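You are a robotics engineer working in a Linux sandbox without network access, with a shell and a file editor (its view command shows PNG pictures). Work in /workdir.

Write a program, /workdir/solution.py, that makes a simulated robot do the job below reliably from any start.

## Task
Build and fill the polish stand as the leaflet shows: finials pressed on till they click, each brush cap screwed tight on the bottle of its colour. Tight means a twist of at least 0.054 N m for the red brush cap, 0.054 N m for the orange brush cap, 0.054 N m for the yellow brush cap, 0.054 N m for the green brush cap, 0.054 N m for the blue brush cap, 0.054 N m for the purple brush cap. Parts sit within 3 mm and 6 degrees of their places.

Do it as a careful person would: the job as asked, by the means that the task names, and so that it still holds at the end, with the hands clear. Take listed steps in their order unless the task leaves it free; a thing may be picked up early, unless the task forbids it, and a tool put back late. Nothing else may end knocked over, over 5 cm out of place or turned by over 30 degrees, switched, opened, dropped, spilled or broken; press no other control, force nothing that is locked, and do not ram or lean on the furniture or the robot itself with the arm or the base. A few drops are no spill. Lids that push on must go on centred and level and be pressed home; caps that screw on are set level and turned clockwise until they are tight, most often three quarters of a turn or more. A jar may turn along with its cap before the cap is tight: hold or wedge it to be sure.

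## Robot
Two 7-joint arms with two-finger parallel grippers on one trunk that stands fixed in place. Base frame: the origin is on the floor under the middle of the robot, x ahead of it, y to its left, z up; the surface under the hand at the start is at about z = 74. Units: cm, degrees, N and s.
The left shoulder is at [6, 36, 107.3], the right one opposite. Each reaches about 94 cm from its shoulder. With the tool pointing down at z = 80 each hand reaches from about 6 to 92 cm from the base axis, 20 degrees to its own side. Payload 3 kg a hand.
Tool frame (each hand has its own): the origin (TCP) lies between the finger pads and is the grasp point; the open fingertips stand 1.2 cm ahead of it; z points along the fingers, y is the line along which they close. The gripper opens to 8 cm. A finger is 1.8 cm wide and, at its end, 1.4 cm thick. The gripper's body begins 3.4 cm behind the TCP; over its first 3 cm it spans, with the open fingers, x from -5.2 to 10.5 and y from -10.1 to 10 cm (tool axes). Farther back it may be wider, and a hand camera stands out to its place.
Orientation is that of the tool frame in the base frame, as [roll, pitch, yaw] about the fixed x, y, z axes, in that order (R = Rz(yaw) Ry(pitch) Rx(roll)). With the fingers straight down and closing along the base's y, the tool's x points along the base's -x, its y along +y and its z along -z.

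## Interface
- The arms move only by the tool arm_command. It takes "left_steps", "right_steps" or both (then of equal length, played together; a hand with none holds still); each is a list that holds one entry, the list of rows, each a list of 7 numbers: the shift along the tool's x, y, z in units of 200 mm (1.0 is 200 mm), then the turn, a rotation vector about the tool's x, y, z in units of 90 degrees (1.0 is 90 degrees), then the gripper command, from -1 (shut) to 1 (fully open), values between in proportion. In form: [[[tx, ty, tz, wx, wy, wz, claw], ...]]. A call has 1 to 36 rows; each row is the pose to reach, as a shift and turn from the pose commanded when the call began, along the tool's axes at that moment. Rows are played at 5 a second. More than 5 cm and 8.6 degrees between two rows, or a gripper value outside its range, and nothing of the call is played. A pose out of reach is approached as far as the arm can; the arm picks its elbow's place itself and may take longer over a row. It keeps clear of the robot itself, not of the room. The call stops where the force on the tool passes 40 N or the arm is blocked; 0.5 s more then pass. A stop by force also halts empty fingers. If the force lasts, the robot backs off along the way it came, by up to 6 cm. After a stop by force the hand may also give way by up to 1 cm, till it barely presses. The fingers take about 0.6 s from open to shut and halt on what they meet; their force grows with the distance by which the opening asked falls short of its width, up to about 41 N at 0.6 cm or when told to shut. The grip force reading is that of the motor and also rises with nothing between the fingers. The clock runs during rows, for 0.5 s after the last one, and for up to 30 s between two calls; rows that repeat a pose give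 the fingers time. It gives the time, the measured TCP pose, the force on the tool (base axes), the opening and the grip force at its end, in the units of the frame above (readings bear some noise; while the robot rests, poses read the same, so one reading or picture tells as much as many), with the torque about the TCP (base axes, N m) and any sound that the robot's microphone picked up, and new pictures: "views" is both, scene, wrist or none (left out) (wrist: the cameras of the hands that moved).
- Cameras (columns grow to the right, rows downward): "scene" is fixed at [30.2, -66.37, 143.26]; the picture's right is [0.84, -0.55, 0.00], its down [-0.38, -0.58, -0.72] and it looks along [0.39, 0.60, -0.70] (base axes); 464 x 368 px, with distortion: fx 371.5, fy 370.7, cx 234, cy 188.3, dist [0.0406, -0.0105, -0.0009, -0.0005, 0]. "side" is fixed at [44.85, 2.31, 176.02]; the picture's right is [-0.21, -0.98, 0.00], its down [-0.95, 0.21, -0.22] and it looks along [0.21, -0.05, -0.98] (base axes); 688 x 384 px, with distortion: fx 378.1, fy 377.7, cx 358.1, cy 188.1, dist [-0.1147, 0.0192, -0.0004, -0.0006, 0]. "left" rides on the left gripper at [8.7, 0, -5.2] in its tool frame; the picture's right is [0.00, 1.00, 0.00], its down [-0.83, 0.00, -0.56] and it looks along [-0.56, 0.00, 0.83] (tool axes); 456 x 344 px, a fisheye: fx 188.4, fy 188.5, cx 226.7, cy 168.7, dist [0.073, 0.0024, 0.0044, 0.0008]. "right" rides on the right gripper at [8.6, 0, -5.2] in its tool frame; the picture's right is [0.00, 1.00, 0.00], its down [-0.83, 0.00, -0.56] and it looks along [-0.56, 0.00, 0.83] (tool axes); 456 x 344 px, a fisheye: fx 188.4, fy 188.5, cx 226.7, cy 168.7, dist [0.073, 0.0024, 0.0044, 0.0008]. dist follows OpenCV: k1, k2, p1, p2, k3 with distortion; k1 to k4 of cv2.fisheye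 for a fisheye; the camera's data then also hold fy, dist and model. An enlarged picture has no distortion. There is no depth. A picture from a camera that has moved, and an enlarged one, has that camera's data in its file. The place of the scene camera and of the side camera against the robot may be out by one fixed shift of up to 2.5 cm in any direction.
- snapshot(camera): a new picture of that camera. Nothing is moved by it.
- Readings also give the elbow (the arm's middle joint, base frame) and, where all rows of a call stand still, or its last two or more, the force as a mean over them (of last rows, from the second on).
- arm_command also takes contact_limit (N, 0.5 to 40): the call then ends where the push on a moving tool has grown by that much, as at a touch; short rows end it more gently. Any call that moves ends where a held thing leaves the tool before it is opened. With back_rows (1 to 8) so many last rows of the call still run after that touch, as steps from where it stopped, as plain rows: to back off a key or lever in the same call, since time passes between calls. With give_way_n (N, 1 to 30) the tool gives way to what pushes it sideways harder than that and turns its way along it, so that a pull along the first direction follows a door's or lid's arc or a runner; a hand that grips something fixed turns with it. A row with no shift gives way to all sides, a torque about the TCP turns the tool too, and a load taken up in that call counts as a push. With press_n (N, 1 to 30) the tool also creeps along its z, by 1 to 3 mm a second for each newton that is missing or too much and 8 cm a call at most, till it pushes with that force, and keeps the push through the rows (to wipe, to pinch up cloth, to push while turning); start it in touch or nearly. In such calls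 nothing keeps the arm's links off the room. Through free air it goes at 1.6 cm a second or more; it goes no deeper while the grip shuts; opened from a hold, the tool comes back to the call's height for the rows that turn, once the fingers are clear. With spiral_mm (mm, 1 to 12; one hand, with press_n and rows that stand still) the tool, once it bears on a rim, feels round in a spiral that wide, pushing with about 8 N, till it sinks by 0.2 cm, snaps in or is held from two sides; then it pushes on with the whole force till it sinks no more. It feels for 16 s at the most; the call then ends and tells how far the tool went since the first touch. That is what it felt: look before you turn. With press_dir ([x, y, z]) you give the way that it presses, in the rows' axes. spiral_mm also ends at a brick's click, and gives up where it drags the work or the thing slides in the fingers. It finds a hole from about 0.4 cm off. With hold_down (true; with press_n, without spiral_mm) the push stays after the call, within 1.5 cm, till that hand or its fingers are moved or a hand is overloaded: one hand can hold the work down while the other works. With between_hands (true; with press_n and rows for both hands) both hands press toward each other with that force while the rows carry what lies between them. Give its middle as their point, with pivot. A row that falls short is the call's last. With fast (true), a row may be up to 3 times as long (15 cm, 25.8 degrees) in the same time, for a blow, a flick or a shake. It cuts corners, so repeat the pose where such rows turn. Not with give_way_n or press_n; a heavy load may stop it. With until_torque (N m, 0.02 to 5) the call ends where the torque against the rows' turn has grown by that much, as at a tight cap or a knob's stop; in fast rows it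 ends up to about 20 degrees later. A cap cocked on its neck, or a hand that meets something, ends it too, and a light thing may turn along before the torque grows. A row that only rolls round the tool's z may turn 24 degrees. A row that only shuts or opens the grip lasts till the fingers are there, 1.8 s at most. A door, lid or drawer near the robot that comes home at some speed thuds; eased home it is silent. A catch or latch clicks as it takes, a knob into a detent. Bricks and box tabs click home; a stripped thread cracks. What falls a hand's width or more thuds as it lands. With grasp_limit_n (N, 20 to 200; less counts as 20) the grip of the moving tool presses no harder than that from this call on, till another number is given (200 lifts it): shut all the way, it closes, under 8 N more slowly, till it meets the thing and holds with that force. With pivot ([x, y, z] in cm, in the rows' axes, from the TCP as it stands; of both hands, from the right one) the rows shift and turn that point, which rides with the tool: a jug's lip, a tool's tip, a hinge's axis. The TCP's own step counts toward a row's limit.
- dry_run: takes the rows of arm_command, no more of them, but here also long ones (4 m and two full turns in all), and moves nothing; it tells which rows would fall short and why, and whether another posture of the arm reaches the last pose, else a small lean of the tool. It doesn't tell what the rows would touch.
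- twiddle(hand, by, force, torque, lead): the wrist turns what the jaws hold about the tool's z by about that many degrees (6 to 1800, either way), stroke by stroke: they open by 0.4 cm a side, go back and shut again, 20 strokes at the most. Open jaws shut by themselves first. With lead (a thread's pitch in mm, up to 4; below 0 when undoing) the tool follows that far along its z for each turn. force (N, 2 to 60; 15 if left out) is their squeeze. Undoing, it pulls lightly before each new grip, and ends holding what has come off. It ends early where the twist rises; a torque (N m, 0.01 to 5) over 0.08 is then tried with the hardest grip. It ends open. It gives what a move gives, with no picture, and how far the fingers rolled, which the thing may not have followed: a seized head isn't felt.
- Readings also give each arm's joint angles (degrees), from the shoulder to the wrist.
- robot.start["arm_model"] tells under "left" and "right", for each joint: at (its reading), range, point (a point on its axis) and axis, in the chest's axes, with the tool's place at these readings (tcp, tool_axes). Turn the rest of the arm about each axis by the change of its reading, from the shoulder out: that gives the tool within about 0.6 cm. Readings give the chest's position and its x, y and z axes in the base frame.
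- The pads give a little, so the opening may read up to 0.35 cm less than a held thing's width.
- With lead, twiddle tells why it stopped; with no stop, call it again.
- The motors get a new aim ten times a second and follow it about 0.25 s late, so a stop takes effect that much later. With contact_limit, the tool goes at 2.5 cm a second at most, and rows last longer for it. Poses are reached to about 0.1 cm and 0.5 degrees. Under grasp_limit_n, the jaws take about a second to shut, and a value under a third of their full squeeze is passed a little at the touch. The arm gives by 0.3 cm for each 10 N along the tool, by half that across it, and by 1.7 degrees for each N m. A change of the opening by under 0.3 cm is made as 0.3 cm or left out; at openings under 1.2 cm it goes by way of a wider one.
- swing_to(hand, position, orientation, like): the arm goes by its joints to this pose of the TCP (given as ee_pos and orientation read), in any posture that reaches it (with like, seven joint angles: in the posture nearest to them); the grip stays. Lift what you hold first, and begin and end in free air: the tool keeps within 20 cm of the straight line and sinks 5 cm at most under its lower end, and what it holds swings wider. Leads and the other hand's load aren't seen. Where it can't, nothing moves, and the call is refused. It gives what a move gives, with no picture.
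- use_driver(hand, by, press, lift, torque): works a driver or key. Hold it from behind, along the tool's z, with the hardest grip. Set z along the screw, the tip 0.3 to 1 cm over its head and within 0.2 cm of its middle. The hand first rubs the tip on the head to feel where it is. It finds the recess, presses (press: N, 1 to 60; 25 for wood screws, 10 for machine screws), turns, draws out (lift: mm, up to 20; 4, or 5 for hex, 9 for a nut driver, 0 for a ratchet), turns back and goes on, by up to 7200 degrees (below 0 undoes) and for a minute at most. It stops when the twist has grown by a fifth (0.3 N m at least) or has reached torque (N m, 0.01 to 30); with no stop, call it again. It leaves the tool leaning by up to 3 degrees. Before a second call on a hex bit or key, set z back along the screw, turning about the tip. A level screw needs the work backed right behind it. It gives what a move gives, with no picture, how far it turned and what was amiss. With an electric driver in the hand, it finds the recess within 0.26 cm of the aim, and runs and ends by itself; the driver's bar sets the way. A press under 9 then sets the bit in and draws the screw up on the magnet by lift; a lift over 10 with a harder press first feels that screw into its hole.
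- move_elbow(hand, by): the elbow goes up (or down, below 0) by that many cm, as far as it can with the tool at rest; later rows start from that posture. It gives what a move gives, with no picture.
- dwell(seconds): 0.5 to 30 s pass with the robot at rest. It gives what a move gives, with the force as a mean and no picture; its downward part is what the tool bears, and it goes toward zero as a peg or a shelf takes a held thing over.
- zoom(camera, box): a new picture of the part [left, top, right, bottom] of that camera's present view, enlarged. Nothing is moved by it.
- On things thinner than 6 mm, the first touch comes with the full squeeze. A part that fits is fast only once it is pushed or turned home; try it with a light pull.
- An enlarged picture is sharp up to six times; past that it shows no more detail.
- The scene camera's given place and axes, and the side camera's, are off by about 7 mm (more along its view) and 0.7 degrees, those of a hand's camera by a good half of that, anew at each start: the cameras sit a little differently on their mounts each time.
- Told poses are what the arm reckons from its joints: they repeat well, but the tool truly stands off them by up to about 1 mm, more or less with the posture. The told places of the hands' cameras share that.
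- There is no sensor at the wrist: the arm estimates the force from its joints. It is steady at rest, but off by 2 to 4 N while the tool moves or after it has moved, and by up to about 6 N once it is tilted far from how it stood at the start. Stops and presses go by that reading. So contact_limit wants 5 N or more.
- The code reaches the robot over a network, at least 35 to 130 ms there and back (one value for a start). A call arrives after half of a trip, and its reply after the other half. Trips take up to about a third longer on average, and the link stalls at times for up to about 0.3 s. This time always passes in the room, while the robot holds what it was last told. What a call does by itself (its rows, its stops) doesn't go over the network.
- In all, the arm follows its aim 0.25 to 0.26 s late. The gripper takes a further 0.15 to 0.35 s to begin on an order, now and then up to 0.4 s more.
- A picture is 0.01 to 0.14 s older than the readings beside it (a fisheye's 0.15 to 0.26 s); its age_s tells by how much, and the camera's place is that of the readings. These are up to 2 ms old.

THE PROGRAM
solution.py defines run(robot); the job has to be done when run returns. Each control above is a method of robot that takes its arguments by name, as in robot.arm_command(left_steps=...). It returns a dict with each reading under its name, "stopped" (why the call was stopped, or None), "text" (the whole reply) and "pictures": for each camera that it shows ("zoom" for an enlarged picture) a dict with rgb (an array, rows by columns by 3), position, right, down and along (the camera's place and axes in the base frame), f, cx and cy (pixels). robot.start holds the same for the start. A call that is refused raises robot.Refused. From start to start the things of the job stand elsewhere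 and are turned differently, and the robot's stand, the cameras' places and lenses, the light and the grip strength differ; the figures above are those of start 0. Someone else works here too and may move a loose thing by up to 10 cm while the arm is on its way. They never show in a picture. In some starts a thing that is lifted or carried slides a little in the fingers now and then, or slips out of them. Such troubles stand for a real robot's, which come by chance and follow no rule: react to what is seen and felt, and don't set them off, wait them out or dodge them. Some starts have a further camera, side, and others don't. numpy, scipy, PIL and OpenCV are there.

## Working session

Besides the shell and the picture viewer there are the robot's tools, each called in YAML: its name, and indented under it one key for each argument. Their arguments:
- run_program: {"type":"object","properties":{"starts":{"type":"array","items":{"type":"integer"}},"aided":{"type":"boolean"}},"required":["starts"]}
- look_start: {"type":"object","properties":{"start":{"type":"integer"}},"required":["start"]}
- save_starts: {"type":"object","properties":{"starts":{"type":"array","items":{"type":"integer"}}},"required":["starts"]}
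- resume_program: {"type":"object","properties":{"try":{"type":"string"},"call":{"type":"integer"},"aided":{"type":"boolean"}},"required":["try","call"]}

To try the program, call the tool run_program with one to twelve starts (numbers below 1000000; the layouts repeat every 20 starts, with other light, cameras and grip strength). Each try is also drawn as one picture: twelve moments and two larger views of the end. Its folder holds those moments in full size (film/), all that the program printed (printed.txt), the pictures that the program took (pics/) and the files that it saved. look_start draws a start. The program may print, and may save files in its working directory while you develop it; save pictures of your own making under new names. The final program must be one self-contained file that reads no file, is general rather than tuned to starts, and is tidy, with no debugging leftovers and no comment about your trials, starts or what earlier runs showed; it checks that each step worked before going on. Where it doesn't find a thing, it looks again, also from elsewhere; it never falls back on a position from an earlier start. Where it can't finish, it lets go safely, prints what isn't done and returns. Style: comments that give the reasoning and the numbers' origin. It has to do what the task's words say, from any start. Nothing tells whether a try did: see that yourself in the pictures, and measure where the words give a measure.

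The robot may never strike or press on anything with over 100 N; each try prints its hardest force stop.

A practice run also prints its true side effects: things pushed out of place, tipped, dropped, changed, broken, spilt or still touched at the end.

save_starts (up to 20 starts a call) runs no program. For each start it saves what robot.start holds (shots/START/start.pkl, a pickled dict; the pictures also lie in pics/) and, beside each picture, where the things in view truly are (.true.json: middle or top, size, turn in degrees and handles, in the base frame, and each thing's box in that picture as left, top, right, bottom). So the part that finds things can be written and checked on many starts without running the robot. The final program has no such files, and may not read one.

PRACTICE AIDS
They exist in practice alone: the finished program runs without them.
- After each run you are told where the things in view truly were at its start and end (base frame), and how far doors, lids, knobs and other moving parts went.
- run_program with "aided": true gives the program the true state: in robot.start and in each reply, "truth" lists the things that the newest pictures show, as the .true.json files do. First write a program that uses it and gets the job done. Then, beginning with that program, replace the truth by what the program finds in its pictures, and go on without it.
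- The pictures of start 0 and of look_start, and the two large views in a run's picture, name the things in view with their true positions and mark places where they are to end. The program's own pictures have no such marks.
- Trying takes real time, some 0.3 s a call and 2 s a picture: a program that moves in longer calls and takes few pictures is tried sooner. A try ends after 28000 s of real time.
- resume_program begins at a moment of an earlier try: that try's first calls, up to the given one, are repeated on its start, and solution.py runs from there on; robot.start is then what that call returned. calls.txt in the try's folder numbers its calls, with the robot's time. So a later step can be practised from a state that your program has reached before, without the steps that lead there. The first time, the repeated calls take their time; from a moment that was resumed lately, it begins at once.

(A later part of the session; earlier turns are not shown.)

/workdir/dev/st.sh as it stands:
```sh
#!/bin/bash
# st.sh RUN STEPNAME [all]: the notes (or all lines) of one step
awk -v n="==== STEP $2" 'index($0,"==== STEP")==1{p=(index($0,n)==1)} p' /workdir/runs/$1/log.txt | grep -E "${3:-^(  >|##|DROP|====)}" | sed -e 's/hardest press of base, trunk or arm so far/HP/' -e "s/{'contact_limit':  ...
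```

run_program:
  starts: [160,161,162,163,164,165,166,167,168,169,170,171]

```text
start 160: the program ran to its end; ended at 1139 s after 486 calls; force stops 0; side effects: none; picture: runs/041_start160/film.png
truly, at the start (base frame, cm): marble slab middle [62.2, -4.9, 78.0], turned -88.0 degrees; riser block middle [74.8, -27.4, 75.7], turned -90.0 degrees; well bar middle [48.9, -33.4, 74.7], turned -88.0 degrees; well bar middle [67.7, -33.1, 74.7], turned -88.0 degrees; colour sign middle [93.0, 7.7, 82.6], turned -100.0 degrees; red polish bottle middle [66.1, 15.7, 76.3], turned -91.0 degrees; orange polish bottle middle [53.3, 10.8, 76.3], turned -63.0 degrees; yellow polish bottle middle [65.7, 30.5, 76.3], turned -117.0 degrees; green polish bottle middle [65.4, 24.6, 76.3], turned -60.0 degrees; blue polish bottle middle [48.5, 16.8, 76.3], turned -67.0 degrees; purple polish bottle middle [78.4, -2.1, 76.3], turned -92.0 degrees; brass finial middle [75.1, -6.4, 74.9], turned -79.0 degrees; brass finial middle [80.2, -23.3, 74.9], turned -62.0 degrees; red brush cap middle [76.0, 22.2, 77.8], turned -87.0 degrees; orange brush cap middle [76.6, 9.6, 77.8], turned -87.0 degrees; yellow brush cap middle [75.6, 30.6, 77.8], turned -87.0 degrees
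truly, at the end (base frame, cm): marble slab middle [62.1, -4.9, 78.0], turned -88.0 degrees; riser block middle [63.3, -4.9, 77.9], turned -88.0 degrees; well bar middle [57.1, -5.1, 76.9], turned -89.0 degrees; well bar middle [63.3, -4.9, 80.3], turned -89.0 degrees; colour sign middle [68.5, -4.8, 82.8], turned -88.0 degrees; red polish bottle middle [57.0, 0.9, 78.5], turned 91.0 degrees; orange polish bottle middle [57.1, -5.0, 78.5], turned -179.0 degrees; yellow polish bottle middle [57.3, -11.1, 78.5], turned -89.0 degrees; green polish bottle middle [63.2, 1.1, 81.9], turned -179.0 degrees; blue polish bottle middle [63.3, -4.9, 81.9], turned -89.0 degrees; purple polish bottle middle [63.5, -10.9, 81.9], turned 2.0 degrees; brass finial middle [63.1, 4.9, 82.0], turned -32.0 degrees; brass finial middle [63.6, -14.7, 82.0], turned -45.0 degrees; red brush cap middle [57.0, 0.9, 80.2], turned 78.0 degrees; orange brush cap middle [57.1, -5.0, 80.2], turned 63.0 degrees; yellow brush cap middle [57.3, -11.1, 80.2], turned 64.0 degrees
The stand is built and filled.

start 161: the program ran to its end; ended at 1291 s after 520 calls; force stops 0; side effects: none; picture: runs/041_start161/film.png
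truly, at the start (base frame, cm): marble slab middle [62.9, -17.1, 78.0], turned -93.0 degrees; riser block middle [74.5, -42.4, 75.7], turned -83.0 degrees; well bar middle [47.7, -39.9, 74.7], turned -85.0 degrees; well bar middle [59.1, -44.2, 74.7], turned -77.0 degrees; colour sign middle [83.3, 3.0, 82.6], turned -108.0 degrees; red polish bottle middle [63.9, 10.6, 76.3], turned -105.0 degrees; orange polish bottle middle [51.1, -2.0, 76.3], turned -100.0 degrees; yellow polish bottle middle [54.6, 15.7, 76.3], turned -116.0 degrees; green polish bottle middle [47.6, 17.1, 76.3], turned -62.0 degrees; blue polish bottle middle [57.2, -1.2, 76.3], turned -111.0 degrees; purple polish bottle middle [62.8, 1.4, 76.3], turned -112.0 degrees; brass finial middle [79.8, -21.5, 74.9], turned -69.0 degrees; brass finial middle [82.2, -13.8, 74.9], turned -92.0 degrees; red brush cap middle [73.3, 15.2, 77.8], turned -90.0 degrees; orange brush cap middle [73.4, 2.6, 77.8], turned -90.0 degrees; yellow brush cap middle [73.2, 23.6, 77.8], turned -90.0 degrees
truly, at the end (base frame, cm): marble slab middle [62.9, -17.1, 78.0], turned -93.0 degrees; riser block middle [64.2, -17.2, 77.9], turned -93.0 degrees; well bar middle [57.9, -16.9, 76.9], turned -94.0 degrees; well bar middle [64.1, -17.2, 80.3], turned -94.0 degrees; colour sign middle [69.1, -17.5, 82.8], turned -93.0 degrees; red polish bottle middle [58.3, -10.9, 78.5], turned -93.0 degrees; orange polish bottle middle [57.9, -16.8, 78.5], turned 177.0 degrees; yellow polish bottle middle [57.5, -22.8, 78.5], turned 174.0 degrees; green polish bottle middle [64.4, -11.2, 81.9], turned -93.0 degrees; blue polish bottle middle [64.1, -17.1, 81.9], turned -94.0 degrees; purple polish bottle middle [63.7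, -23.2, 81.9], turned -93.0 degrees; brass finial middle [64.7, -7.4, 82.0], turned -42.0 degrees; brass finial middle [63.5, -27.0, 82.0], turned -81.0 degrees; red brush cap middle [58.3, -10.9, 80.2], turned 73.0 degrees; orange brush cap middle [57.9, -16.8, 80.2], turned 42.0 degrees; yellow brush cap middle [57.5, -22.8, 80.2], turned 39.0 degrees
Setback at the blue bottle: the blue bottle is not where it was.
The stand is built and filled.

start 162: the program ran to its end; ended at 1373 s after 563 calls; force stops 0; side effects: none; picture: runs/041_start162/film.png
truly, at the start (base frame, cm): marble slab middle [67.9, -20.0, 78.0], turned -93.0 degrees; riser block middle [78.4, -48.5, 75.7], turned -90.0 degrees; well bar middle [47.3, -37.0, 74.7], turned -93.0 degrees; well bar middle [60.5, -47.7, 74.7], turned -60.0 degrees; colour sign middle [81.3, 2.8, 82.6], turned -89.0 degrees; red polish bottle middle [65.1, -3.8, 76.3], turned -123.0 degrees; orange polish bottle middle [50.3, -7.4, 76.3], turned -122.0 degrees; yellow polish bottle middle [67.2, 18.7, 76.3], turned -69.0 degrees; green polish bottle middle [66.0, 9.4, 76.3], turned -126.0 degrees; blue polish bottle middle [49.2, 4.4, 76.3], turned -94.0 degrees; purple polish bottle middle [55.7, -1.2, 76.3], turned -63.0 degrees; brass finial middle [79.1, -17.2, 74.9], turned -115.0 degrees; brass finial middle [79.3, -22.1, 74.9], turned -89.0 degrees; red brush cap middle [74.2, 13.4, 77.8], turned -88.0 degrees; orange brush cap middle [74.6, 0.8, 77.8], turned -88.0 degrees; yellow brush cap middle [73.9, 21.8, 77.8], turned -88.0 degrees
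truly, at the end (base frame, cm): marble slab middle [67.9, -20.0, 78.0], turned -93.0 degrees; riser block middle [69.1, -20.1, 77.9], turned -93.0 degrees; well bar middle [62.9, -19.8, 76.9], turned -93.0 degrees; well bar middle [69.1, -20.1, 80.3], turned -93.0 degrees; colour sign middle [74.1, -20.3, 82.8], turned -93.0 degrees; red polish bottle middle [63.1, -13.9, 78.5], turned -3.0 degrees; orange polish bottle middle [62.9, -19.8, 78.5], turned 177.0 degrees; yellow polish bottle middle [62.6, -25.8, 78.5], turned -95.0 degrees; green polish bottle middle [69.4, -14.1, 81.9], turned 177.0 degrees; blue polish bottle middle [69.1, -20.1, 81.9], turned -92.0 degrees; purple polish bottle middle [68.8, -26.1, 81.9], turned -93.0 degrees; brass finial middle [68.6, -29.9, 82.0], turned 153.0 degrees; brass finial middle [69.5, -10.3, 82.0], turned -166.0 degrees; red brush cap middle [63.1, -13.9, 80.2], turned 89.0 degrees; orange brush cap middle [62.9, -19.8, 80.2], turned 59.0 degrees; yellow brush cap middle [62.6, -25.8, 80.2], turned 116.0 degrees
Setback at the well bar: the right hand was stopped: stopped in row 8 (right hand): the force on the tool changed by as much as was asked; the commanded pose now lies on the row's line, as far along as the tool got.
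Setback at the red bottle: the red bottle has slipped out of the fingers.
Setback at the sign: the sign does not sit in its place.
The stand is built and filled.

start 163: the program ran to its end; ended at 1222 s after 494 calls; force stops 0; side effects: none; picture: runs/041_start163/film.png
truly, at the start (base frame, cm): marble slab middle [61.9, -17.4, 78.0], turned -92.0 degrees; riser block middle [81.1, -43.0, 75.7], turned -73.0 degrees; well bar middle [52.1, -45.3, 74.7], turned -87.0 degrees; well bar middle [62.1, -43.0, 74.7], turned -87.0 degrees; colour sign middle [82.8, -1.4, 82.6], turned -91.0 degrees; red polish bottle middle [54.3, -1.6, 76.3], turned -65.0 degrees; orange polish bottle middle [48.7, -9.0, 76.3], turned -83.0 degrees; yellow polish bottle middle [65.8, 16.3, 76.3], turned -67.0 degrees; green polish bottle middle [54.7, 5.6, 76.3], turned -59.0 degrees; blue polish bottle middle [60.9, 7.5, 76.3], turned -76.0 degrees; purple polish bottle middle [76.2, -9.2, 76.3], turned -63.0 degrees; brass finial middle [77.1, -25.5, 74.9], turned -61.0 degrees; brass finial middle [78.6, -19.0, 74.9], turned -80.0 degrees; red brush cap middle [73.8, 14.6, 77.8], turned -95.0 degrees; orange brush cap middle [72.8, 2.1, 77.8], turned -95.0 degrees; yellow brush cap middle [74.5, 23.0, 77.8], turned -95.0 degrees
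truly, at the end (base frame, cm): marble slab middle [61.9, -17.4, 78.0], turned -92.0 degrees; riser block middle [63.2, -17.4, 77.9], turned -92.0 degrees; well bar middle [56.9, -17.3, 76.9], turned -92.0 degrees; well bar middle [63.1, -17.5, 80.3], turned -92.0 degrees; colour sign middle [68.1, -17.6, 82.8], turned -92.0 degrees; red polish bottle middle [57.1, -11.3, 78.5], turned 178.0 degrees; orange polish bottle middle [56.9, -17.3, 78.5], turned -92.0 degrees; yellow polish bottle middle [56.7, -23.2, 78.5], turned -94.0 degrees; green polish bottle middle [63.3, -11.5, 81.9], turned -92.0 degrees; blue polish bottle middle [63.1, -17.5, 81.9], turned -94.0 degrees; purple polish bottle middle [62.9, -23.5, 81.9], turned -2.0 degrees; brass finial middle [62.8, -27.3, 82.0], turned -77.0 degrees; brass finial middle [63.4, -7.7, 82.0], turned -67.0 degrees; red brush cap middle [57.1, -11.3, 80.2], turned 68.0 degrees; orange brush cap middle [56.9, -17.3, 80.2], turned 39.0 degrees; yellow brush cap middle [56.7, -23.2, 80.2], turned 67.0 degrees
The stand is built and filled.

start 164: the program ran to its end; ended at 1311 s after 516 calls; force stops 0; side effects: none; picture: runs/041_start164/film.png
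truly, at the start (base frame, cm): marble slab middle [65.7, -17.1, 78.0], turned -97.0 degrees; riser block middle [75.3, -48.1, 75.7], turned -86.0 degrees; well bar middle [49.1, -43.1, 74.7], turned -78.0 degrees; well bar middle [61.6, -47.8, 74.7], turned -71.0 degrees; colour sign middle [83.6, 7.0, 82.6], turned -86.0 degrees; red polish bottle middle [53.7, 8.4, 76.3], turned -105.0 degrees; orange polish bottle middle [59.6, 2.6, 76.3], turned -73.0 degrees; yellow polish bottle middle [64.1, 10.0, 76.3], turned -86.0 degrees; green polish bottle middle [48.0, 8.5, 76.3], turned -110.0 degrees; blue polish bottle middle [59.8, 8.5, 76.3], turned -85.0 degrees; purple polish bottle middle [65.5, 5.0, 76.3], turned -109.0 degrees; brass finial middle [69.1, -33.2, 74.9], turned -122.0 degrees; brass finial middle [76.9, -33.3, 74.9], turned -79.0 degrees; red brush cap middle [75.3, 15.6, 77.8], turned -95.0 degrees; orange brush cap middle [74.2, 3.0, 77.8], turned -95.0 degrees; yellow brush cap middle [76.0, 23.9, 77.8], turned -95.0 degrees
truly, at the end (base frame, cm): marble slab middle [65.7, -17.1, 78.0], turned -97.0 degrees; riser block middle [66.9, -17.3, 77.9], turned -97.0 degrees; well bar middle [60.8, -16.5, 76.9], turned -97.0 degrees; well bar middle [66.9, -17.3, 80.3], turned -97.0 degrees; colour sign middle [72.0, -17.9, 82.8], turned -97.0 degrees; red polish bottle middle [61.5, -10.6, 78.5], turned 173.0 degrees; orange polish bottle middle [60.8, -16.5, 78.5], turned -7.0 degrees; yellow polish bottle middle [60.0, -22.5, 78.5], turned -96.0 degrees; green polish bottle middle [67.7, -11.3, 81.9], turned 173.0 degrees; blue polish bottle middle [66.9, -17.3, 81.9], turned -9.0 degrees; purple polish bottle middle [66.2, -23.3,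 81.9], turned 173.0 degrees; brass finial middle [68.1, -7.6, 82.0], turned -129.0 degrees; brass finial middle [65.7, -27.0, 82.0], turned -56.0 degrees; red brush cap middle [61.5, -10.6, 80.2], turned 62.0 degrees; orange brush cap middle [60.8, -16.5, 80.2], turned 123.0 degrees; yellow brush cap middle [60.0, -22.5, 80.2], turned 65.0 degrees
The stand is built and filled.

start 165: the program ran to its end; ended at 1518 s after 625 calls; force stops 0; side effects: none; picture: runs/041_start165/film.png
truly, at the start (base frame, cm): marble slab middle [68.5, -19.4, 78.0], turned -91.0 degrees; riser block middle [78.6, -48.1, 75.7], turned -92.0 degrees; well bar middle [50.3, -42.0, 74.7], turned -74.0 degrees; well bar middle [65.2, -49.6, 74.7], turned -81.0 degrees; colour sign middle [82.5, 7.1, 82.6], turned -101.0 degrees; red polish bottle middle [64.6, 6.7, 76.3], turned -103.0 degrees; orange polish bottle middle [50.2, -11.9, 76.3], turned -107.0 degrees; yellow polish bottle middle [64.1, 18.8, 76.3], turned -79.0 degrees; green polish bottle middle [56.8, 13.1, 76.3], turned -72.0 degrees; blue polish bottle middle [49.4, -1.0, 76.3], turned -59.0 degrees; purple polish bottle middle [55.5, -10.0, 76.3], turned -53.0 degrees; brass finial middle [81.5, -18.6, 74.9], turned -92.0 degrees; brass finial middle [80.8, -30.3, 74.9], turned -124.0 degrees; red brush cap middle [74.3, 13.3, 77.8], turned -92.0 degrees; orange brush cap middle [73.7, 0.7, 77.8], turned -92.0 degrees; yellow brush cap middle [74.6, 21.6, 77.8], turned -92.0 degrees
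truly, at the end (base frame, cm): marble slab middle [68.5, -19.4, 78.0], turned -91.0 degrees; riser block middle [69.7, -19.4, 77.9], turned -91.0 degrees; well bar middle [63.5, -19.3, 76.9], turned -92.0 degrees; well bar middle [69.7, -19.4, 80.3], turned -92.0 degrees; colour sign middle [74.6, -19.6, 82.8], turned -91.0 degrees; red polish bottle middle [63.7, -13.3, 78.5], turned 89.0 degrees; orange polish bottle middle [63.5, -19.3, 78.5], turned 179.0 degrees; yellow polish bottle middle [63.3, -25.3, 78.5], turned -93.0 degrees; green polish bottle middle [69.8, -13.4, 81.9], turned -92.0 degrees; blue polish bottle middle [69.7, -19.4, 81.9], turned -93.0 degrees; purple polish bottle middle [69.6, -25.4, 81.9], turned -1.0 degrees; brass finial middle [69.9, -9.7, 82.0], turned -153.0 degrees; brass finial middle [69.5, -29.3, 82.0], turned -95.0 degrees; red brush cap middle [63.7, -13.3, 80.2], turned 42.0 degrees; orange brush cap middle [63.5, -19.3, 80.2], turned 118.0 degrees; yellow brush cap middle [63.3, -25.3, 80.2], turned 114.0 degrees
Setback at the riser: the riser has slipped out of the fingers.
Setback at the red bottle: the red bottle has slipped out of the fingers.
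Setback at the green cap: the green cap does not go in.
The stand is built and filled.

start 166: the program ran to its end; ended at 1520 s after 633 calls; force stops 1, the hardest at 42 N; side effects: none; picture: runs/041_start166/film.png
truly, at the start (base frame, cm): marble slab middle [67.2, -17.1, 78.0], turned -84.0 degrees; riser block middle [78.8, -42.5, 75.7], turned -92.0 degrees; well bar middle [57.2, -49.7, 74.7], turned -85.0 degrees; well bar middle [69.6, -50.3, 74.7], turned -94.0 degrees; colour sign middle [88.6, 2.3, 82.6], turned -74.0 degrees; red polish bottle middle [67.1, 11.2, 76.3], turned -85.0 degrees; orange polish bottle middle [51.1, -6.0, 76.3], turned -100.0 degrees; yellow polish bottle middle [66.5, 6.2, 76.3], turned -118.0 degrees; green polish bottle middle [49.7, 12.0, 76.3], turned -71.0 degrees; blue polish bottle middle [50.7, 1.9, 76.3], turned -117.0 degrees; purple polish bottle middle [60.1, 3.6, 76.3], turned -90.0 degrees; brass finial middle [80.0, -8.5, 74.9], turned -94.0 degrees; brass finial middle [82.8, -17.8, 74.9], turned -125.0 degrees; red brush cap middle [76.3, 12.9, 77.8], turned -89.0 degrees; orange brush cap middle [76.5, 0.3, 77.8], turned -89.0 degrees; yellow brush cap middle [76.2, 21.3, 77.8], turned -89.0 degrees
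truly, at the end (base frame, cm): marble slab middle [67.2, -17.1, 78.0], turned -84.0 degrees; riser block middle [68.3, -17.0, 77.9], turned -84.0 degrees; well bar middle [68.4, -17.0, 80.3], turned -84.0 degrees; well bar middle [62.2, -17.7, 76.9], turned -84.0 degrees; colour sign middle [73.4, -16.4, 82.8], turned -84.0 degrees; red polish bottle middle [61.6, -11.7, 78.5], turned 96.0 degrees; orange polish bottle middle [62.2, -17.6, 78.5], turned -174.0 degrees; yellow polish bottle middle [62.8, -23.7, 78.5], turned 96.0 degrees; green polish bottle middle [67.8, -11.0, 81.9], turned -84.0 degrees; blue polish bottle middle [68.4, -17.0, 81.9], turned -83.0 degrees; purple polish bottle middle [69.0, -23.0, 81.9], turned -84.0 degrees; brass finial middle [69.4, -26.7, 82.0], turned -163.0 degrees; brass finial middle [67.3, -7.2, 82.0], turned -89.0 degrees; red brush cap middle [61.6, -11.7, 80.2], turned 84.0 degrees; orange brush cap middle [62.2, -17.6, 80.2], turned 82.0 degrees; yellow brush cap middle [62.8, -23.7, 80.2], turned 98.0 degrees
Setback at the green bottle: the right hand was stopped: stopped in row 8 (right hand): the force on the tool passed its limit at 42 N (the readings are from after the stop); the commanded pose is now the measured one.
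Setting the green bottle aside: the green bottle does not go in.
Setback at the green bottle: the green bottle had to be put down.
Setback at the red bottle: the red bottle is not where it was.
Setback at the yellow bottle: the yellow bottle has slipped out of the fingers.
The stand is built and filled.

start 167: the program ran to its end; ended at 2259 s after 1063 calls; force stops 0; side effects: none; picture: runs/041_start167/film.png
truly, at the start (base frame, cm): marble slab middle [68.5, -18.1, 78.0], turned -98.0 degrees; riser block middle [80.7, -45.4, 75.7], turned -84.0 degrees; well bar middle [52.4, -47.6, 74.7], turned -101.0 degrees; well bar middle [64.0, -44.4, 74.7], turned -102.0 degrees; colour sign middle [84.9, 3.9, 82.6], turned -100.0 degrees; red polish bottle middle [54.3, 2.9, 76.3], turned -127.0 degrees; orange polish bottle middle [63.9, 6.0, 76.3], turned -92.0 degrees; yellow polish bottle middle [67.2, 10.7, 76.3], turned -93.0 degrees; green polish bottle middle [58.1, 20.4, 76.3], turned -59.0 degrees; blue polish bottle middle [60.2, 11.5, 76.3], turned -67.0 degrees; purple polish bottle middle [53.6, -7.4, 76.3], turned -95.0 degrees; brass finial middle [80.5, -18.1, 74.9], turned -97.0 degrees; brass finial middle [81.6, -29.9, 74.9], turned -90.0 degrees; red brush cap middle [75.3, 17.6, 77.8], turned -95.0 degrees; orange brush cap middle [74.2, 5.0, 77.8], turned -95.0 degrees; yellow brush cap middle [76.1, 25.9, 77.8], turned -95.0 degrees
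truly, at the end (base frame, cm): marble slab middle [68.5, -18.1, 78.0], turned -98.0 degrees; riser block middle [69.7, -18.3, 77.9], turned 82.0 degrees; well bar middle [63.5, -17.5, 76.9], turned -98.0 degrees; well bar middle [69.7, -18.3, 80.3], turned -98.0 degrees; colour sign middle [84.7, 3.5, 82.6], turned -99.0 degrees; red polish bottle middle [64.4, -11.5, 78.5], turned 172.0 degrees; orange polish bottle middle [63.6, -17.4, 78.5], turned -98.0 degrees; yellow polish bottle middle [62.7, -23.4, 78.5], turned -97.0 degrees; green polish bottle middle [70.5, -12.3, 81.9], turned -98.0 degrees; blue polish bottle middle [69.7, -18.3, 81.9], turned -97.0 degrees; purple polish bottle middle [68.9, -24.2, 81.9], turned -98.0 degrees; brass finial middle [68.3, -28.0, 82.0], turned 179.0 degrees; brass finial middle [71.0, -8.5, 82.0], turned -67.0 degrees; red brush cap middle [64.4, -11.5, 80.2], turned 77.0 degrees; orange brush cap middle [63.6, -17.4, 80.2], turned 107.0 degrees; yellow brush cap middle [62.7, -23.4, 80.2], turned 78.0 degrees
Setback at the sign: the sign does not go in.
Setback at the sign: the sign does not go in.
Setback at the sign: the sign does not go in.
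Setback at the sign: the sign does not go in.
Setback at the sign: the sign does not go in.
Setback at the sign: the sign does not go in.
Setback at the sign: the sign does not go in.
Setback at the sign: the sign does not go in.
Giving up: the sign does not go in. Not done: sign.

start 168: the program ran to its end; ended at 1340 s after 556 calls; force stops 0; side effects: none; picture: runs/041_start168/film.png
truly, at the start (base frame, cm): marble slab middle [64.2, -27.9, 78.0], turned -66.0 degrees; riser block middle [83.4, -51.7, 75.7], turned -93.0 degrees; well bar middle [56.6, -59.3, 74.7], turned -92.0 degrees; well bar middle [70.3, -56.3, 74.7], turned -71.0 degrees; colour sign middle [94.9, -17.8, 82.6], turned -111.0 degrees; red polish bottle middle [53.9, -3.6, 76.3], turned -67.0 degrees; orange polish bottle middle [58.5, -10.2, 76.3], turned -98.0 degrees; yellow polish bottle middle [66.1, 0.3, 76.3], turned -61.0 degrees; green polish bottle middle [63.1, 10.8, 76.3], turned -57.0 degrees; blue polish bottle middle [54.2, 1.5, 76.3], turned -77.0 degrees; purple polish bottle middle [67.2, -9.4, 76.3], turned -113.0 degrees; brass finial middle [84.0, -20.5, 74.9], turned -97.0 degrees; brass finial middle [83.5, -30.8, 74.9], turned -110.0 degrees; red brush cap middle [74.6, 7.8, 77.8], turned -95.0 degrees; orange brush cap middle [73.5, -4.7, 77.8], turned -95.0 degrees; yellow brush cap middle [75.3, 16.2, 77.8], turned -95.0 degrees
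truly, at the end (base frame, cm): marble slab middle [64.2, -27.9, 78.0], turned -66.0 degrees; riser block middle [65.2, -27.5, 77.9], turned -66.0 degrees; well bar middle [59.6, -30.0, 76.9], turned -66.0 degrees; well bar middle [65.3, -27.5, 80.3], turned -66.0 degrees; colour sign middle [69.7, -25.5, 82.8], turned -66.0 degrees; red polish bottle middle [57.2, -24.5, 78.5], turned -156.0 degrees; orange polish bottle middle [59.6, -30.0, 78.5], turned -156.0 degrees; yellow polish bottle middle [62.0, -35.5, 78.5], turned -67.0 degrees; green polish bottle middle [62.9, -22.0, 81.9], turned -66.0 degrees; blue polish bottle middle [65.3, -27.4, 81.9], turned -155.0 degrees; purple polish bottle middle [67.7, -33.0, 81.9], turned -65.0 degrees; brass finial middle [69.3, -36.4, 82.0], turned -88.0 degrees; brass finial middle [61.3, -18.5, 82.0], turned -11.0 degrees; red brush cap middle [57.2, -24.5, 80.2], turned 79.0 degrees; orange brush cap middle [59.6, -30.0, 80.2], turned 64.0 degrees; yellow brush cap middle [62.0, -35.5, 80.2], turned 49.0 degrees
Setback at the yellow cap: the yellow cap does not go in.
The stand is built and filled.

start 169: the program ran to its end; ended at 1194 s after 500 calls; force stops 0; side effects: none; picture: runs/041_start169/film.png
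truly, at the start (base frame, cm): marble slab middle [63.0, -18.3, 78.0], turned -108.0 degrees; riser block middle [78.3, -45.2, 75.7], turned -91.0 degrees; well bar middle [53.9, -48.4, 74.7], turned -91.0 degrees; well bar middle [70.8, -49.2, 74.7], turned -89.0 degrees; colour sign middle [86.4, -0.2, 82.6], turned -87.0 degrees; red polish bottle middle [78.4, -3.2, 76.3], turned -128.0 degrees; orange polish bottle middle [59.1, 1.6, 76.3], turned -119.0 degrees; yellow polish bottle middle [65.4, 17.0, 76.3], turned -68.0 degrees; green polish bottle middle [54.6, 11.2, 76.3], turned -86.0 degrees; blue polish bottle middle [46.1, 4.5, 76.3], turned -97.0 degrees; purple polish bottle middle [63.7, -0.8, 76.3], turned -94.0 degrees; brass finial middle [78.1, -8.3, 74.9], turned -80.0 degrees; brass finial middle [71.5, -34.5, 74.9], turned -102.0 degrees; red brush cap middle [74.2, 15.8, 77.8], turned -83.0 degrees; orange brush cap middle [75.7, 3.3, 77.8], turned -83.0 degrees; yellow brush cap middle [73.2, 24.2, 77.8], turned -83.0 degrees
truly, at the end (base frame, cm): marble slab middle [63.0, -18.3, 78.0], turned -108.0 degrees; riser block middle [64.1, -18.7, 77.9], turned -108.0 degrees; well bar middle [58.2, -16.7, 76.9], turned -109.0 degrees; well bar middle [64.1, -18.7, 80.3], turned -109.0 degrees; colour sign middle [68.8, -20.3, 82.8], turned -109.0 degrees; red polish bottle middle [60.1, -11.1, 78.5], turned 162.0 degrees; orange polish bottle middle [58.2, -16.7, 78.5], turned -18.0 degrees; yellow polish bottle middle [56.3, -22.4, 78.5], turned -107.0 degrees; green polish bottle middle [66.0, -13.0, 81.9], turned -108.0 degrees; blue polish bottle middle [64.1, -18.7, 81.9], turned -108.0 degrees; purple polish bottle middle [62.2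, -24.4, 81.9], turned -108.0 degrees; brass finial middle [61.0, -28.0, 82.0], turned -98.0 degrees; brass finial middle [67.2, -9.4, 82.0], turned -60.0 degrees; red brush cap middle [60.1, -11.1, 80.2], turned 78.0 degrees; orange brush cap middle [58.2, -16.7, 80.2], turned 94.0 degrees; yellow brush cap middle [56.3, -22.4, 80.2], turned 79.0 degrees
The stand is built and filled.

start 170: the program ran to its end; ended at 1169 s after 497 calls; force stops 0; side effects: none; picture: runs/041_start170/film.png
truly, at the start (base frame, cm): marble slab middle [66.7, 1.5, 78.0], turned -97.0 degrees; riser block middle [77.7, -29.0, 75.7], turned -94.0 degrees; well bar middle [48.1, -21.6, 74.7], turned -102.0 degrees; well bar middle [64.4, -28.1, 74.7], turned -103.0 degrees; colour sign middle [91.7, 19.7, 82.6], turned -117.0 degrees; red polish bottle middle [54.9, 28.8, 76.3], turned -98.0 degrees; orange polish bottle middle [51.0, 21.4, 76.3], turned -113.0 degrees; yellow polish bottle middle [54.3, 38.9, 76.3], turned -91.0 degrees; green polish bottle middle [50.1, 27.7, 76.3], turned -118.0 degrees; blue polish bottle middle [59.1, 18.7, 76.3], turned -60.0 degrees; purple polish bottle middle [68.0, 17.7, 76.3], turned -103.0 degrees; brass finial middle [80.6, 1.9, 74.9], turned -94.0 degrees; brass finial middle [71.8, -13.9, 74.9], turned -91.0 degrees; red brush cap middle [74.4, 31.3, 77.8], turned -92.0 degrees; orange brush cap middle [74.0, 18.7, 77.8], turned -92.0 degrees; yellow brush cap middle [74.7, 39.7, 77.8], turned -92.0 degrees
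truly, at the end (base frame, cm): marble slab middle [66.7, 1.5, 78.0], turned -97.0 degrees; riser block middle [67.9, 1.4, 77.9], turned -97.0 degrees; well bar middle [61.7, 2.0, 76.9], turned -97.0 degrees; well bar middle [67.9, 1.3, 80.3], turned -97.0 degrees; colour sign middle [72.9, 0.7, 82.8], turned -97.0 degrees; red polish bottle middle [62.4, 8.0, 78.5], turned -7.0 degrees; orange polish bottle middle [61.7, 2.1, 78.5], turned -97.0 degrees; yellow polish bottle middle [61.0, -3.9, 78.5], turned -98.0 degrees; green polish bottle middle [68.6, 7.3, 81.9], turned 173.0 degrees; blue polish bottle middle [67.9, 1.4, 81.9], turned -97.0 degrees; purple polish bottle middle [67.2, -4.6, 81.9], turned 174.0 degrees; brass finial middle [69.0, 11.1, 82.0], turned -26.0 degrees; brass finial middle [66.7, -8.4, 82.0], turned -128.0 degrees; red brush cap middle [62.4, 8.0, 80.2], turned 97.0 degrees; orange brush cap middle [61.7, 2.1, 80.2], turned 96.0 degrees; yellow brush cap middle [61.0, -3.9, 80.2], turned 81.0 degrees
Setback at the well bar: the well bar is not where it was.
The stand is built and filled.

start 171: the program ran to its end; ended at 2401 s after 1141 calls; force stops 0; side effects: none; picture: runs/041_start171/film.png
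truly, at the start (base frame, cm): marble slab middle [67.7, -17.2, 78.0], turned -91.0 degrees; riser block middle [82.0, -40.6, 75.7], turned -86.0 degrees; well bar middle [46.9, -40.4, 74.7], turned -123.0 degrees; well bar middle [68.4, -44.6, 74.7], turned -100.0 degrees; colour sign middle [84.7, 7.1, 82.6], turned -98.0 degrees; red polish bottle middle [54.2, 10.7, 76.3], turned -86.0 degrees; orange polish bottle middle [48.6, -1.0, 76.3], turned -95.0 degrees; yellow polish bottle middle [67.2, 16.9, 76.3], turned -86.0 degrees; green polish bottle middle [60.9, 13.3, 76.3], turned -102.0 degrees; blue polish bottle middle [55.6, 2.6, 76.3], turned -115.0 degrees; purple polish bottle middle [64.7, 3.9, 76.3], turned -91.0 degrees; brass finial middle [78.9, -15.4, 74.9], turned -117.0 degrees; brass finial middle [82.4, -25.6, 74.9], turned -96.0 degrees; red brush cap middle [74.7, 14.4, 77.8], turned -82.0 degrees; orange brush cap middle [76.4, 2.0, 77.8], turned -82.0 degrees; yellow brush cap middle [73.5, 22.8, 77.8], turned -82.0 degrees
truly, at the end (base frame, cm): marble slab middle [67.7, -17.2, 78.0], turned -91.0 degrees; riser block middle [68.9, -17.2, 77.9], turned -90.0 degrees; well bar middle [62.7, -17.1, 76.9], turned -91.0 degrees; well bar middle [68.9, -17.1, 80.3], turned -91.0 degrees; colour sign middle [84.6, 7.1, 82.6], turned -98.0 degrees; red polish bottle middle [62.8, -11.1, 78.5], turned 179.0 degrees; orange polish bottle middle [62.7, -17.1, 78.5], turned 179.0 degrees; yellow polish bottle middle [62.6, -23.1, 78.5], turned -90.0 degrees; green polish bottle middle [69.0, -11.2, 81.9], turned -91.0 degrees; blue polish bottle middle [68.9, -17.1, 81.9], turned -90.0 degrees; purple polish bottle middle [68.8, -23.2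, 81.9], turned -91.0 degrees; brass finial middle [68.8, -27.0, 82.0], turned 153.0 degrees; brass finial middle [69.0, -7.4, 82.0], turned -66.0 degrees; red brush cap middle [62.8, -11.1, 80.2], turned 67.0 degrees; orange brush cap middle [62.7, -17.1, 80.2], turned 81.0 degrees; yellow brush cap middle [62.6, -23.0, 80.2], turned 128.0 degrees
Setback at the well bar: the well bar has slipped out of the fingers.
Setback at the well bar: the well bar has slipped out of the fingers.
Setback at the green bottle: the green bottle has slipped out of the fingers.
Setback at the red bottle: the red bottle has slipped out of the fingers.
Setback at the sign: the sign does not go in.
Setback at the sign: the sign does not go in.
Setback at the sign: the sign does not go in.
Setback at the sign: the sign does not go in.
Setback at the sign: the sign does not go in.
Setback at the sign: the sign does not go in.
Setback at the sign: the sign does not go in.
Setback at the sign: the sign does not go in.
Giving up: the sign does not go in. Not done: sign.
```

```bash
cd /workdir; W=230 dev/st.sh 041_start167 sign . | head -75
```

```text
==== STEP sign cpu 88
449 dry_run every row is in reach
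 > plan right 0 [ 6.25 -0. 15.6 -155.88 0. 90. ] 1.70
450 1128 r 2 [69.5, -18.35, 91.07] [179.7, -0.3, -144.3] F [0.6, 1.0, -0.8] g 1.56 0.0 
451 1132 r 17 [70.04, 0.2, 103.13] [179.8, 60.1, -100.2] F [-0.4, -2.4, -1.0] g 1.56 0.1 
 > confirm sign 0.83 [ 0.1 -0.02 -0. 0. -0. -0.23]
 measure [113] sag [ 0.03 -0.05 0.01] sign 0.88/61 [-0.06 0.08 0.3 ]
453 1140 r 17 c10 [83.76, -2.25, 93.51] [179.7, 60.1, -100.2] F [0.2, -0.1, -0.6] g 1.56 0.0 
454 1143 r 11 c10 [83.82, -2.26, 89.99] [179.8, 60.1, -100.2] F [0.5, -0.8, 0.1] g 1.56 0.1 
455 1144 r 2 [83.82, -2.26, 90.0] [179.8, 60.1, -100.2] F [0.5, -0.8, 0.1] g 1.56 0.1 
456 1145 r 2 [83.82, -2.25, 89.99] [179.8, 60.1, -100.2] F [0.5, -0.8, 0.1] g 0.38 42.6 
457 1149 r 15 [83.81, -2.21, 95.51] [179.8, 60.0, -100.2] F [-0.7, -0.6, -4.5] g 0.38 42.0 
458 dry_run every row is in reach
459 1151 r 7 [73.7, -25.07, 95.52] [179.7, 59.7, -97.7] F [0.8, 0.6, -1.7] g 0.38 42.2 
460 1152 r 4 [73.74, -25.14, 93.31] [179.7, 59.7, -97.7] F [-0.3, -0.4, -1.4] g 0.38 42.5 
461 dry_run every row is in reach
462 1157 l 20 [60.74, -8.24, 102.0] [179.9, 25.1, 142.1] F [0.3, 1.6, 0.1] g 2.36 0.1 
463 1158 l 1 [60.75, -8.22, 102.01] [179.9, 25.1, 142.1] F [0.2, 1.7, 0.2] g 2.36 0.2 
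 > in hand 0.80 130.40
 > slid? 26.43 34.38 0.82 [ 0.06 -0.05 -0.03 0.11 0.08 0.18]
 measure [114, 115] sag [ 0.1 -0.05 -0.04] slab 1.00/50 [ 0.03 0.02 -0.04] riser 0.93/27 [-0.03 -0.03 -0.03] well bar 1.00/13 [ 0.01 0.07 -0.03] well bar 0.83/98 [ 0.02 0.04 -0.07]
 measure [114, 115] sag [ 0.11 -0.05 -0.04] slab 0.98/50 [ 0.01 -0. 0.03] riser 0.94/27 [-0.01 -0. 0.03] well bar 1.00/13 [0.01 0.02 0.04] well bar 0.81/98 [0.01 0.01 0.03]
467 1164 r 7 [73.68, -26.35, 92.45] [179.9, 67.1, -97.5] F [1.1, -0.5, -1.2] g 0.38 41.5 
468 1167 r 13 c8 [73.7, -26.33, 91.02] [179.7, 67.1, -97.7] F [0.2, -1.6, -0.7] g 0.38 42.4 
 > peck 0 [-0.01 -0.03 -0.01 -0.21 0.14 0.2 ] None
469 1170 r 8 [73.5, -27.48, 91.01] [180.0, 68.3, -97.3] F [1.1, 4.5, -2.4] g 0.38 42.2 
470 1171 r 4 [73.54, -26.96, 91.08] [180.0, 65.8, -97.7] F [1.5, 1.5, -1.1] g 0.38 41.7 
471 1172 r 4 [73.63, -26.43, 91.11] [-180.0, 63.7, -97.5] F [0.8, 0.6, -2.5] g 0.38 41.7 
472 1174 r 4 [73.7, -26.0, 91.08] [179.7, 61.9, -97.8] F [0.9, 1.0, -2.2] g 0.38 42.3 
473 1175 r 4 [73.79, -25.41, 91.06] [179.9, 59.6, -97.7] F [0.3, 0.9, -2.7] g 0.38 42.4 
474 1176 r 3 [73.84, -25.16, 91.05] [179.9, 58.5, -97.8] F [0.1, 1.0, -1.7] g 0.38 41.3 
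 > level [ 0.36 0.01 0.62 -0.12 -1.46 -0.06]
475 1178 r 8 c10 [73.83, -25.19, 90.19] [179.7, 58.5, -98.0] F [1.7, 2.2, 1.2] g 0.38 42.1 
 > down [ 0.39 -0.03 -0.24 -0.23 -1.46 -0.09]
 > in hand 0.77 121.20
 > slid? 10.17 31.29 0.85 [ 2.22 -0.04 1.36 -0.03 -1.36 0.1 ]
 > misfit 0.42
478 1185 r 12 [73.87, -25.18, 93.54] [179.2, 58.5, -98.4] F [0.7, -1.7, -3.0] g 0.38 42.0 
479 1190 l 20 [57.05, 62.02, 104.99] [179.8, 0.1, 179.9] F [3.0, 2.0, 0.4] g 2.36 0.1 
480 1191 l 1 [57.05, 62.0, 104.99] [179.8, 0.2, 179.9] F [2.9, 2.1, 0.4] g 2.36 0.1 
481 dry_run every row is in reach
482 1192 r 4 [73.82, -25.22, 93.34] [179.9, 60.0, -97.8] F [-0.1, -1.9, -1.3] g 0.38 42.1 
483 dry_run every row is in reach
484 1197 l 20 [60.85, -8.28, 102.01] [-180.0, 25.0, 142.3] F [0.3, 1.0, 1.7] g 2.36 0.1 
485 1198 l 1 [60.85, -8.25, 102.02] [-180.0, 25.0, 142.3] F [0.2, 1.0, 1.6] g 2.36 0.1 
 > in hand 0.61 133.10
 > slid? -73.12 36.10 0.82 [ 0.01 -0.04 0.01 0.2 -1.52 0.12]
 measure [119, 120] sag [ 0.05 -0.05 -0.05] slab 0.98/53 [ 0.01 0.01 -0.02] riser 0.97/27 [-0.01 -0.01 -0.01] well bar 1.00/13 [ 0.01 0.01 -0.02] well bar 0.83/98 [ 0.01 0.01 -0.04]
 measure [119, 120] sag [ 0.06 -0.05 -0.05] slab 0.98/53 [ 0. -0. 0.] riser 0.96/27 [-0. -0. 0.01] well bar 1.00/13 [0. 0. 0.] well bar 0.81/98 [ 0.01 -0. -0.02]
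489 1204 r 7 [73.63, -26.33, 92.38] [179.5, 65.5, -98.0] F [0.0, -0.3, -1.2] g 0.38 42.2 
490 1207 r 13 c8 [73.64, -26.33, 91.03] [179.6, 65.5, -97.9] F [1.6, -1.4, 0.2] g 0.38 41.6 
 > peck 0 [ 0.03 -0. 0.03 -0.23 0.08 -0.11] None
491 1209 r 8 [73.44, -27.42, 91.01] [179.9, 66.8, -97.6] F [3.1, 4.0, -2.4] g 0.38 42.1 
492 1211 r 4 [73.53, -26.97, 91.1] [179.9, 64.5, -97.6] F [1.5, -0.2, -2.0] g 0.38 42.7 
493 1212 r 4 [73.55, -26.44, 91.08] [180.0, 62.3, -97.5] F [2.3, 1.0, -2.4] g 0.38 42.4 
494 1213 r 4 [73.64, -25.96, 91.07] [179.8, 60.4, -97.8] F [1.6, 0.9, -2.1] g 0.38 42.2 
495 1215 r 4 [73.72, -25.38, 91.08] [179.8, 58.0, -97.6] F [2.1, 0.4, -2.4] g 0.38 42.2 
496 1216 r 3 [73.77, -25.11, 90.97] [179.9, 56.9, -97.6] F [2.0, 0.2, -1.9] g 0.38 41.8 
 > level [ 0.35 -0. 0.57 -0.09 -1.52 -0.06]
497 1218 r 8 c10 [73.79, -25.17, 90.23] [179.8, 56.9, -97.8] F [2.0, 1.7, 0.5] g 0.38 41.7 
 > down [ 0.4 0.02 -0.17 -0.15 -1.52 -0.18]
 > in hand 0.61 121.20
 > slid? -66.86 11.84 0.81 [ 2.14 -0. 1.42 0.08 -1.17 -0.07]
 > misfit 2.68
500 1226 r 18 [73.8, -25.2, 95.9] [179.7, 56.7, -97.7] F [0.2, 0.2, -2.8] g 0.38 42.2 
501 1230 l 20 [57.05, 61.98, 104.96] [179.9, 0.2, 179.7] F [1.0, 2.6, -0.4] g 2.36 0.1 
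502 1231 l 1 [57.04, 61.99, 104.95] [179.9, 0.2, 179.7] F [0.9, 2.6, -0.2] g 2.36 0.0 
503 dry_run every row is in reach
504 1233 r 4 [73.72, -25.26, 95.92] [179.9, 57.2, -97.6] F [0.8, 1.0, -1.5] g 0.38 42.1 
505 dry_run every row is in reach
506 1238 l 20 [60.82, -8.29, 101.98] [179.8, 25.2, 142.1] F [-1.1, 1.6, 0.6] g 2.36 0.2 
507 1238 l 1 [60.83, -8.27, 101.99] [179.8, 25.2, 142.1] F [-1.2, 1.6, 0.7] g 2.36 0.1 
 > in hand 0.82 129.10
 > slid? 37.84 40.36 0.83 [ 0.05 -0.01 -0.07 -0.09 -0.4 0.09]
 measure [124, 125] sag [ 0.1 -0.05 -0.04] slab 1.00/49 [-0.05 0. -0.08] riser 0.89/28 [ 0.05 0.01 -0.07] well bar 1.00/17 [-0.05 0.02 -0.07] well bar 0.76/97 [-0.03 -0.04 -0.13]
```

```bash
cd /workdir && W=200 dev/st.sh 041_start171 sign "plan|peck|level|down|misfit|measure|in hand|slid|##" | head -60
```

```text
 > plan right 0 [ 6.25 -0. 15.6 -155.88 0. 90. ] 2.94
 measure [140] sag [-0.08 0.02 0.05] sign 0.89/55 [-0.01 0. 0.02]
 > in hand 0.81 128.70
 > slid? 28.48 44.50 0.84 [-0.19 0.03 0.1 -0.3 -0.2 -0.16]
 measure [141, 142] sag [-0.11 0.1 0.14] slab 1.00/46 [ 0.05 -0.01 0.06] riser 0.96/24 [ 0.05 -0.04 0.07] well bar 1.00/8 [0.06 0.02 0.06] well bar 0.83/98 [0.02 0.07 0.08]
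 measure [141, 142] sag [-0.11 0.1 0.14] slab 1.00/46 [ 0.01 -0. -0.04] riser 0.96/24 [ 0.01 -0. -0.05] well bar 1.00/8 [ 0. 0.01 -0.03] well bar 0.80/100 [ 0. 0.01 -0.01]
 > peck 0 [ 0.02 0.05 -0.02 -0.1 -0.14 0.22] None
 > level [ 0.55 0.04 0.53 -0.03 -2.14 -0.07]
 > down [ 0.57 0.06 -0.21 -0.08 -1.94 0.02]
 > in hand 0.48 119.20
 > slid? -130.21 14.09 0.81 [ 2. 0.04 1.47 -0.24 -1.65 -0.24]
 > misfit 2.56
 > in hand 0.78 126.40
 > slid? 12.54 32.14 0.81 [-0. -0.02 -0.05 -0.03 -0.28 0.12]
 measure [146, 147] sag [-0.04 0.06 0.1 ] slab 0.91/54 [ 0.02 -0.01 -0.06] riser 0.97/23 [ 0.01 -0. -0.09] well bar 1.00/12 [ 0.02 0.02 -0.05] well bar 0.76/94 [ 0.01 -0.01 -0.1 ]
 measure [146, 147] sag [-0.05 0.06 0.09] slab 0.91/54 [-0. 0. 0.01] riser 0.99/23 [-0.01 -0. -0.01] well bar 1.00/10 [0. 0.01 0.01] well bar 0.70/94 [-0. -0. -0.01]
 > peck 0 [ 0.06 -0.07 -0.06 -0.22 -0.24 0.36] None
 > level [ 0.75 -0.04 0.51 -0.19 -2.44 0.18]
 > down [ 0.67 -0.02 -0.34 -0.18 -2.34 0.18]
 > in hand 0.86 114.00
 > slid? 51.33 55.34 0.87 [ 0. -0.02 -0.05 -0.15 -0.21 0.07]
 > misfit 0.64
 > in hand 0.72 128.70
 > slid? -16.23 41.30 0.83 [-0.02 -0.01 -0.08 0.09 -0.16 0.15]
 measure [151, 152] sag [-0.05 -0. 0.07] slab 0.93/54 [-0. 0.01 0.01] riser 0.96/23 [-0.01 0.01 0.01] well bar 1.00/10 [-0.02 0.01 0.01] well bar 0.78/94 [ 0. 0.01 -0. ]
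 measure [151, 152] sag [-0.05 0. 0.06] slab 0.93/54 [-0. 0. 0.01] riser 0.96/23 [-0.01 0. 0.01] well bar 1.00/10 [-0.01 -0. 0.01] well bar 0.74/94 [-0. 0. 0.01]
 > peck 0 [ 0.04 0.08 -0.04 -0.07 -0.15 0.02] None
 > level [ 0.55 0.07 0.45 -0.07 -2.05 0.13]
 > down [ 0.54 0.03 -0.31 -0.07 -2.05 0.13]
 > in hand 0.84 114.60
 > slid? 41.53 41.54 0.84 [ 0.05 0.01 0.02 -0.04 0.13 -0.06]
 > misfit 0.57
## Setback at the sign: the sign does not go in.
 > in hand 0.82 127.40
 > slid? 36.08 36.08 0.82 [-0. -0.01 0.02 -0.14 0.02 -0.01]
 measure [156, 157] sag [-0.1 -0.08 0.15] slab 0.91/54 [ 0.02 -0.01 -0.02] riser 0.96/23 [ 0.02 -0.02 -0.02] well bar 1.00/10 [ 0.03 -0.01 -0.02] well bar 0.75/95 [ 0.02 -0.01 -0.03]
 measure [156, 157] sag [-0.1 -0.07 0.14] slab 0.91/54 [-0.01 0. 0.01] riser 0.96/23 [-0.01 0. 0.01] well bar 1.00/10 [-0. 0. 0.01] well bar 0.72/95 [-0. 0. 0.01]
 > peck 0 [-0.02 -0.02 -0.12 -0.17 -0.02 0.4 ] None
 > level [ 0.56 0.02 0.48 -0.03 -1.92 0.14]
 > down [ 0.51 0.01 -0.29 -0.03 -1.92 0.14]
 > in hand 0.85 114.60
 > slid? 45.57 49.58 0.86 [ 0.02 0.01 0.04 -0.15 0.16 -0.12]
 > misfit 0.53
 > in hand 0.81 127.40
 > slid? 30.86 38.85 0.83 [ 0.03 -0.01 0.01 0.01 0.1 0.05]
 measure [161, 162] sag [-0.05 -0.02 0.17] slab 0.91/54 [-0.01 0. -0.03] riser 0.95/23 [-0.01 0. -0.03] well bar 1.00/10 [ 0. 0. -0.03] well bar 0.78/95 [-0.01 0. -0.04]
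 measure [161, 162] sag [-0.06 -0.01 0.16] slab 0.91/54 [-0.01 0. 0. ] riser 0.95/23 [-0.01 0. 0. ] well bar 1.00/10 [-0. 0. 0.] well bar 0.72/95 [-0. 0. 0.]
 > peck 0 [ 0.1 -0.05 -0.06 -0.25 -0.24 0.23] None
 > level [ 0.6 0.11 0.42 0.16 -2.05 0.15]
 > down [ 0.59 0.1 -0.37 0.11 -2.05 0.24]
 > in hand 0.86 114.60
 > slid? 49.46 53.47 0.87 [ 0.01 0.01 0.06 -0.13 0.22 -0.12]
 > misfit 0.63
 > in hand 0.82 127.40
 > slid? 34.78 38.78 0.83 [ 0.03 -0. 0.03 -0.06 0.25 -0. ]
 measure [166, 167] sag [-0.07 -0.02 0.06] slab 0.89/54 [-0.01 -0. 0.02] riser 0.99/23 [-0.02 0. -0. ] well bar 1.00/10 [-0.03 -0.01 0.02] well bar 0.78/95 [-0.02 -0. 0.02]
 measure [166, 167] sag [-0.07 -0.01 0.05] slab 0.90/54 [-0. 0. 0.] riser 0.99/23 [-0.01 0. -0.01] well bar 1.00/10 [-0.01 -0. -0. ] well bar 0.73/95 [-0.01 0. -0.01]
 > peck 0 [ 0.06 0.13 -0.09 0.04 -0.14 0.31] None
 > level [ 0.57 -0. 0.43 -0. -2.14 0.28]
 > down [ 0.55 0.02 -0.35 -0. -2.14 0.28]
```

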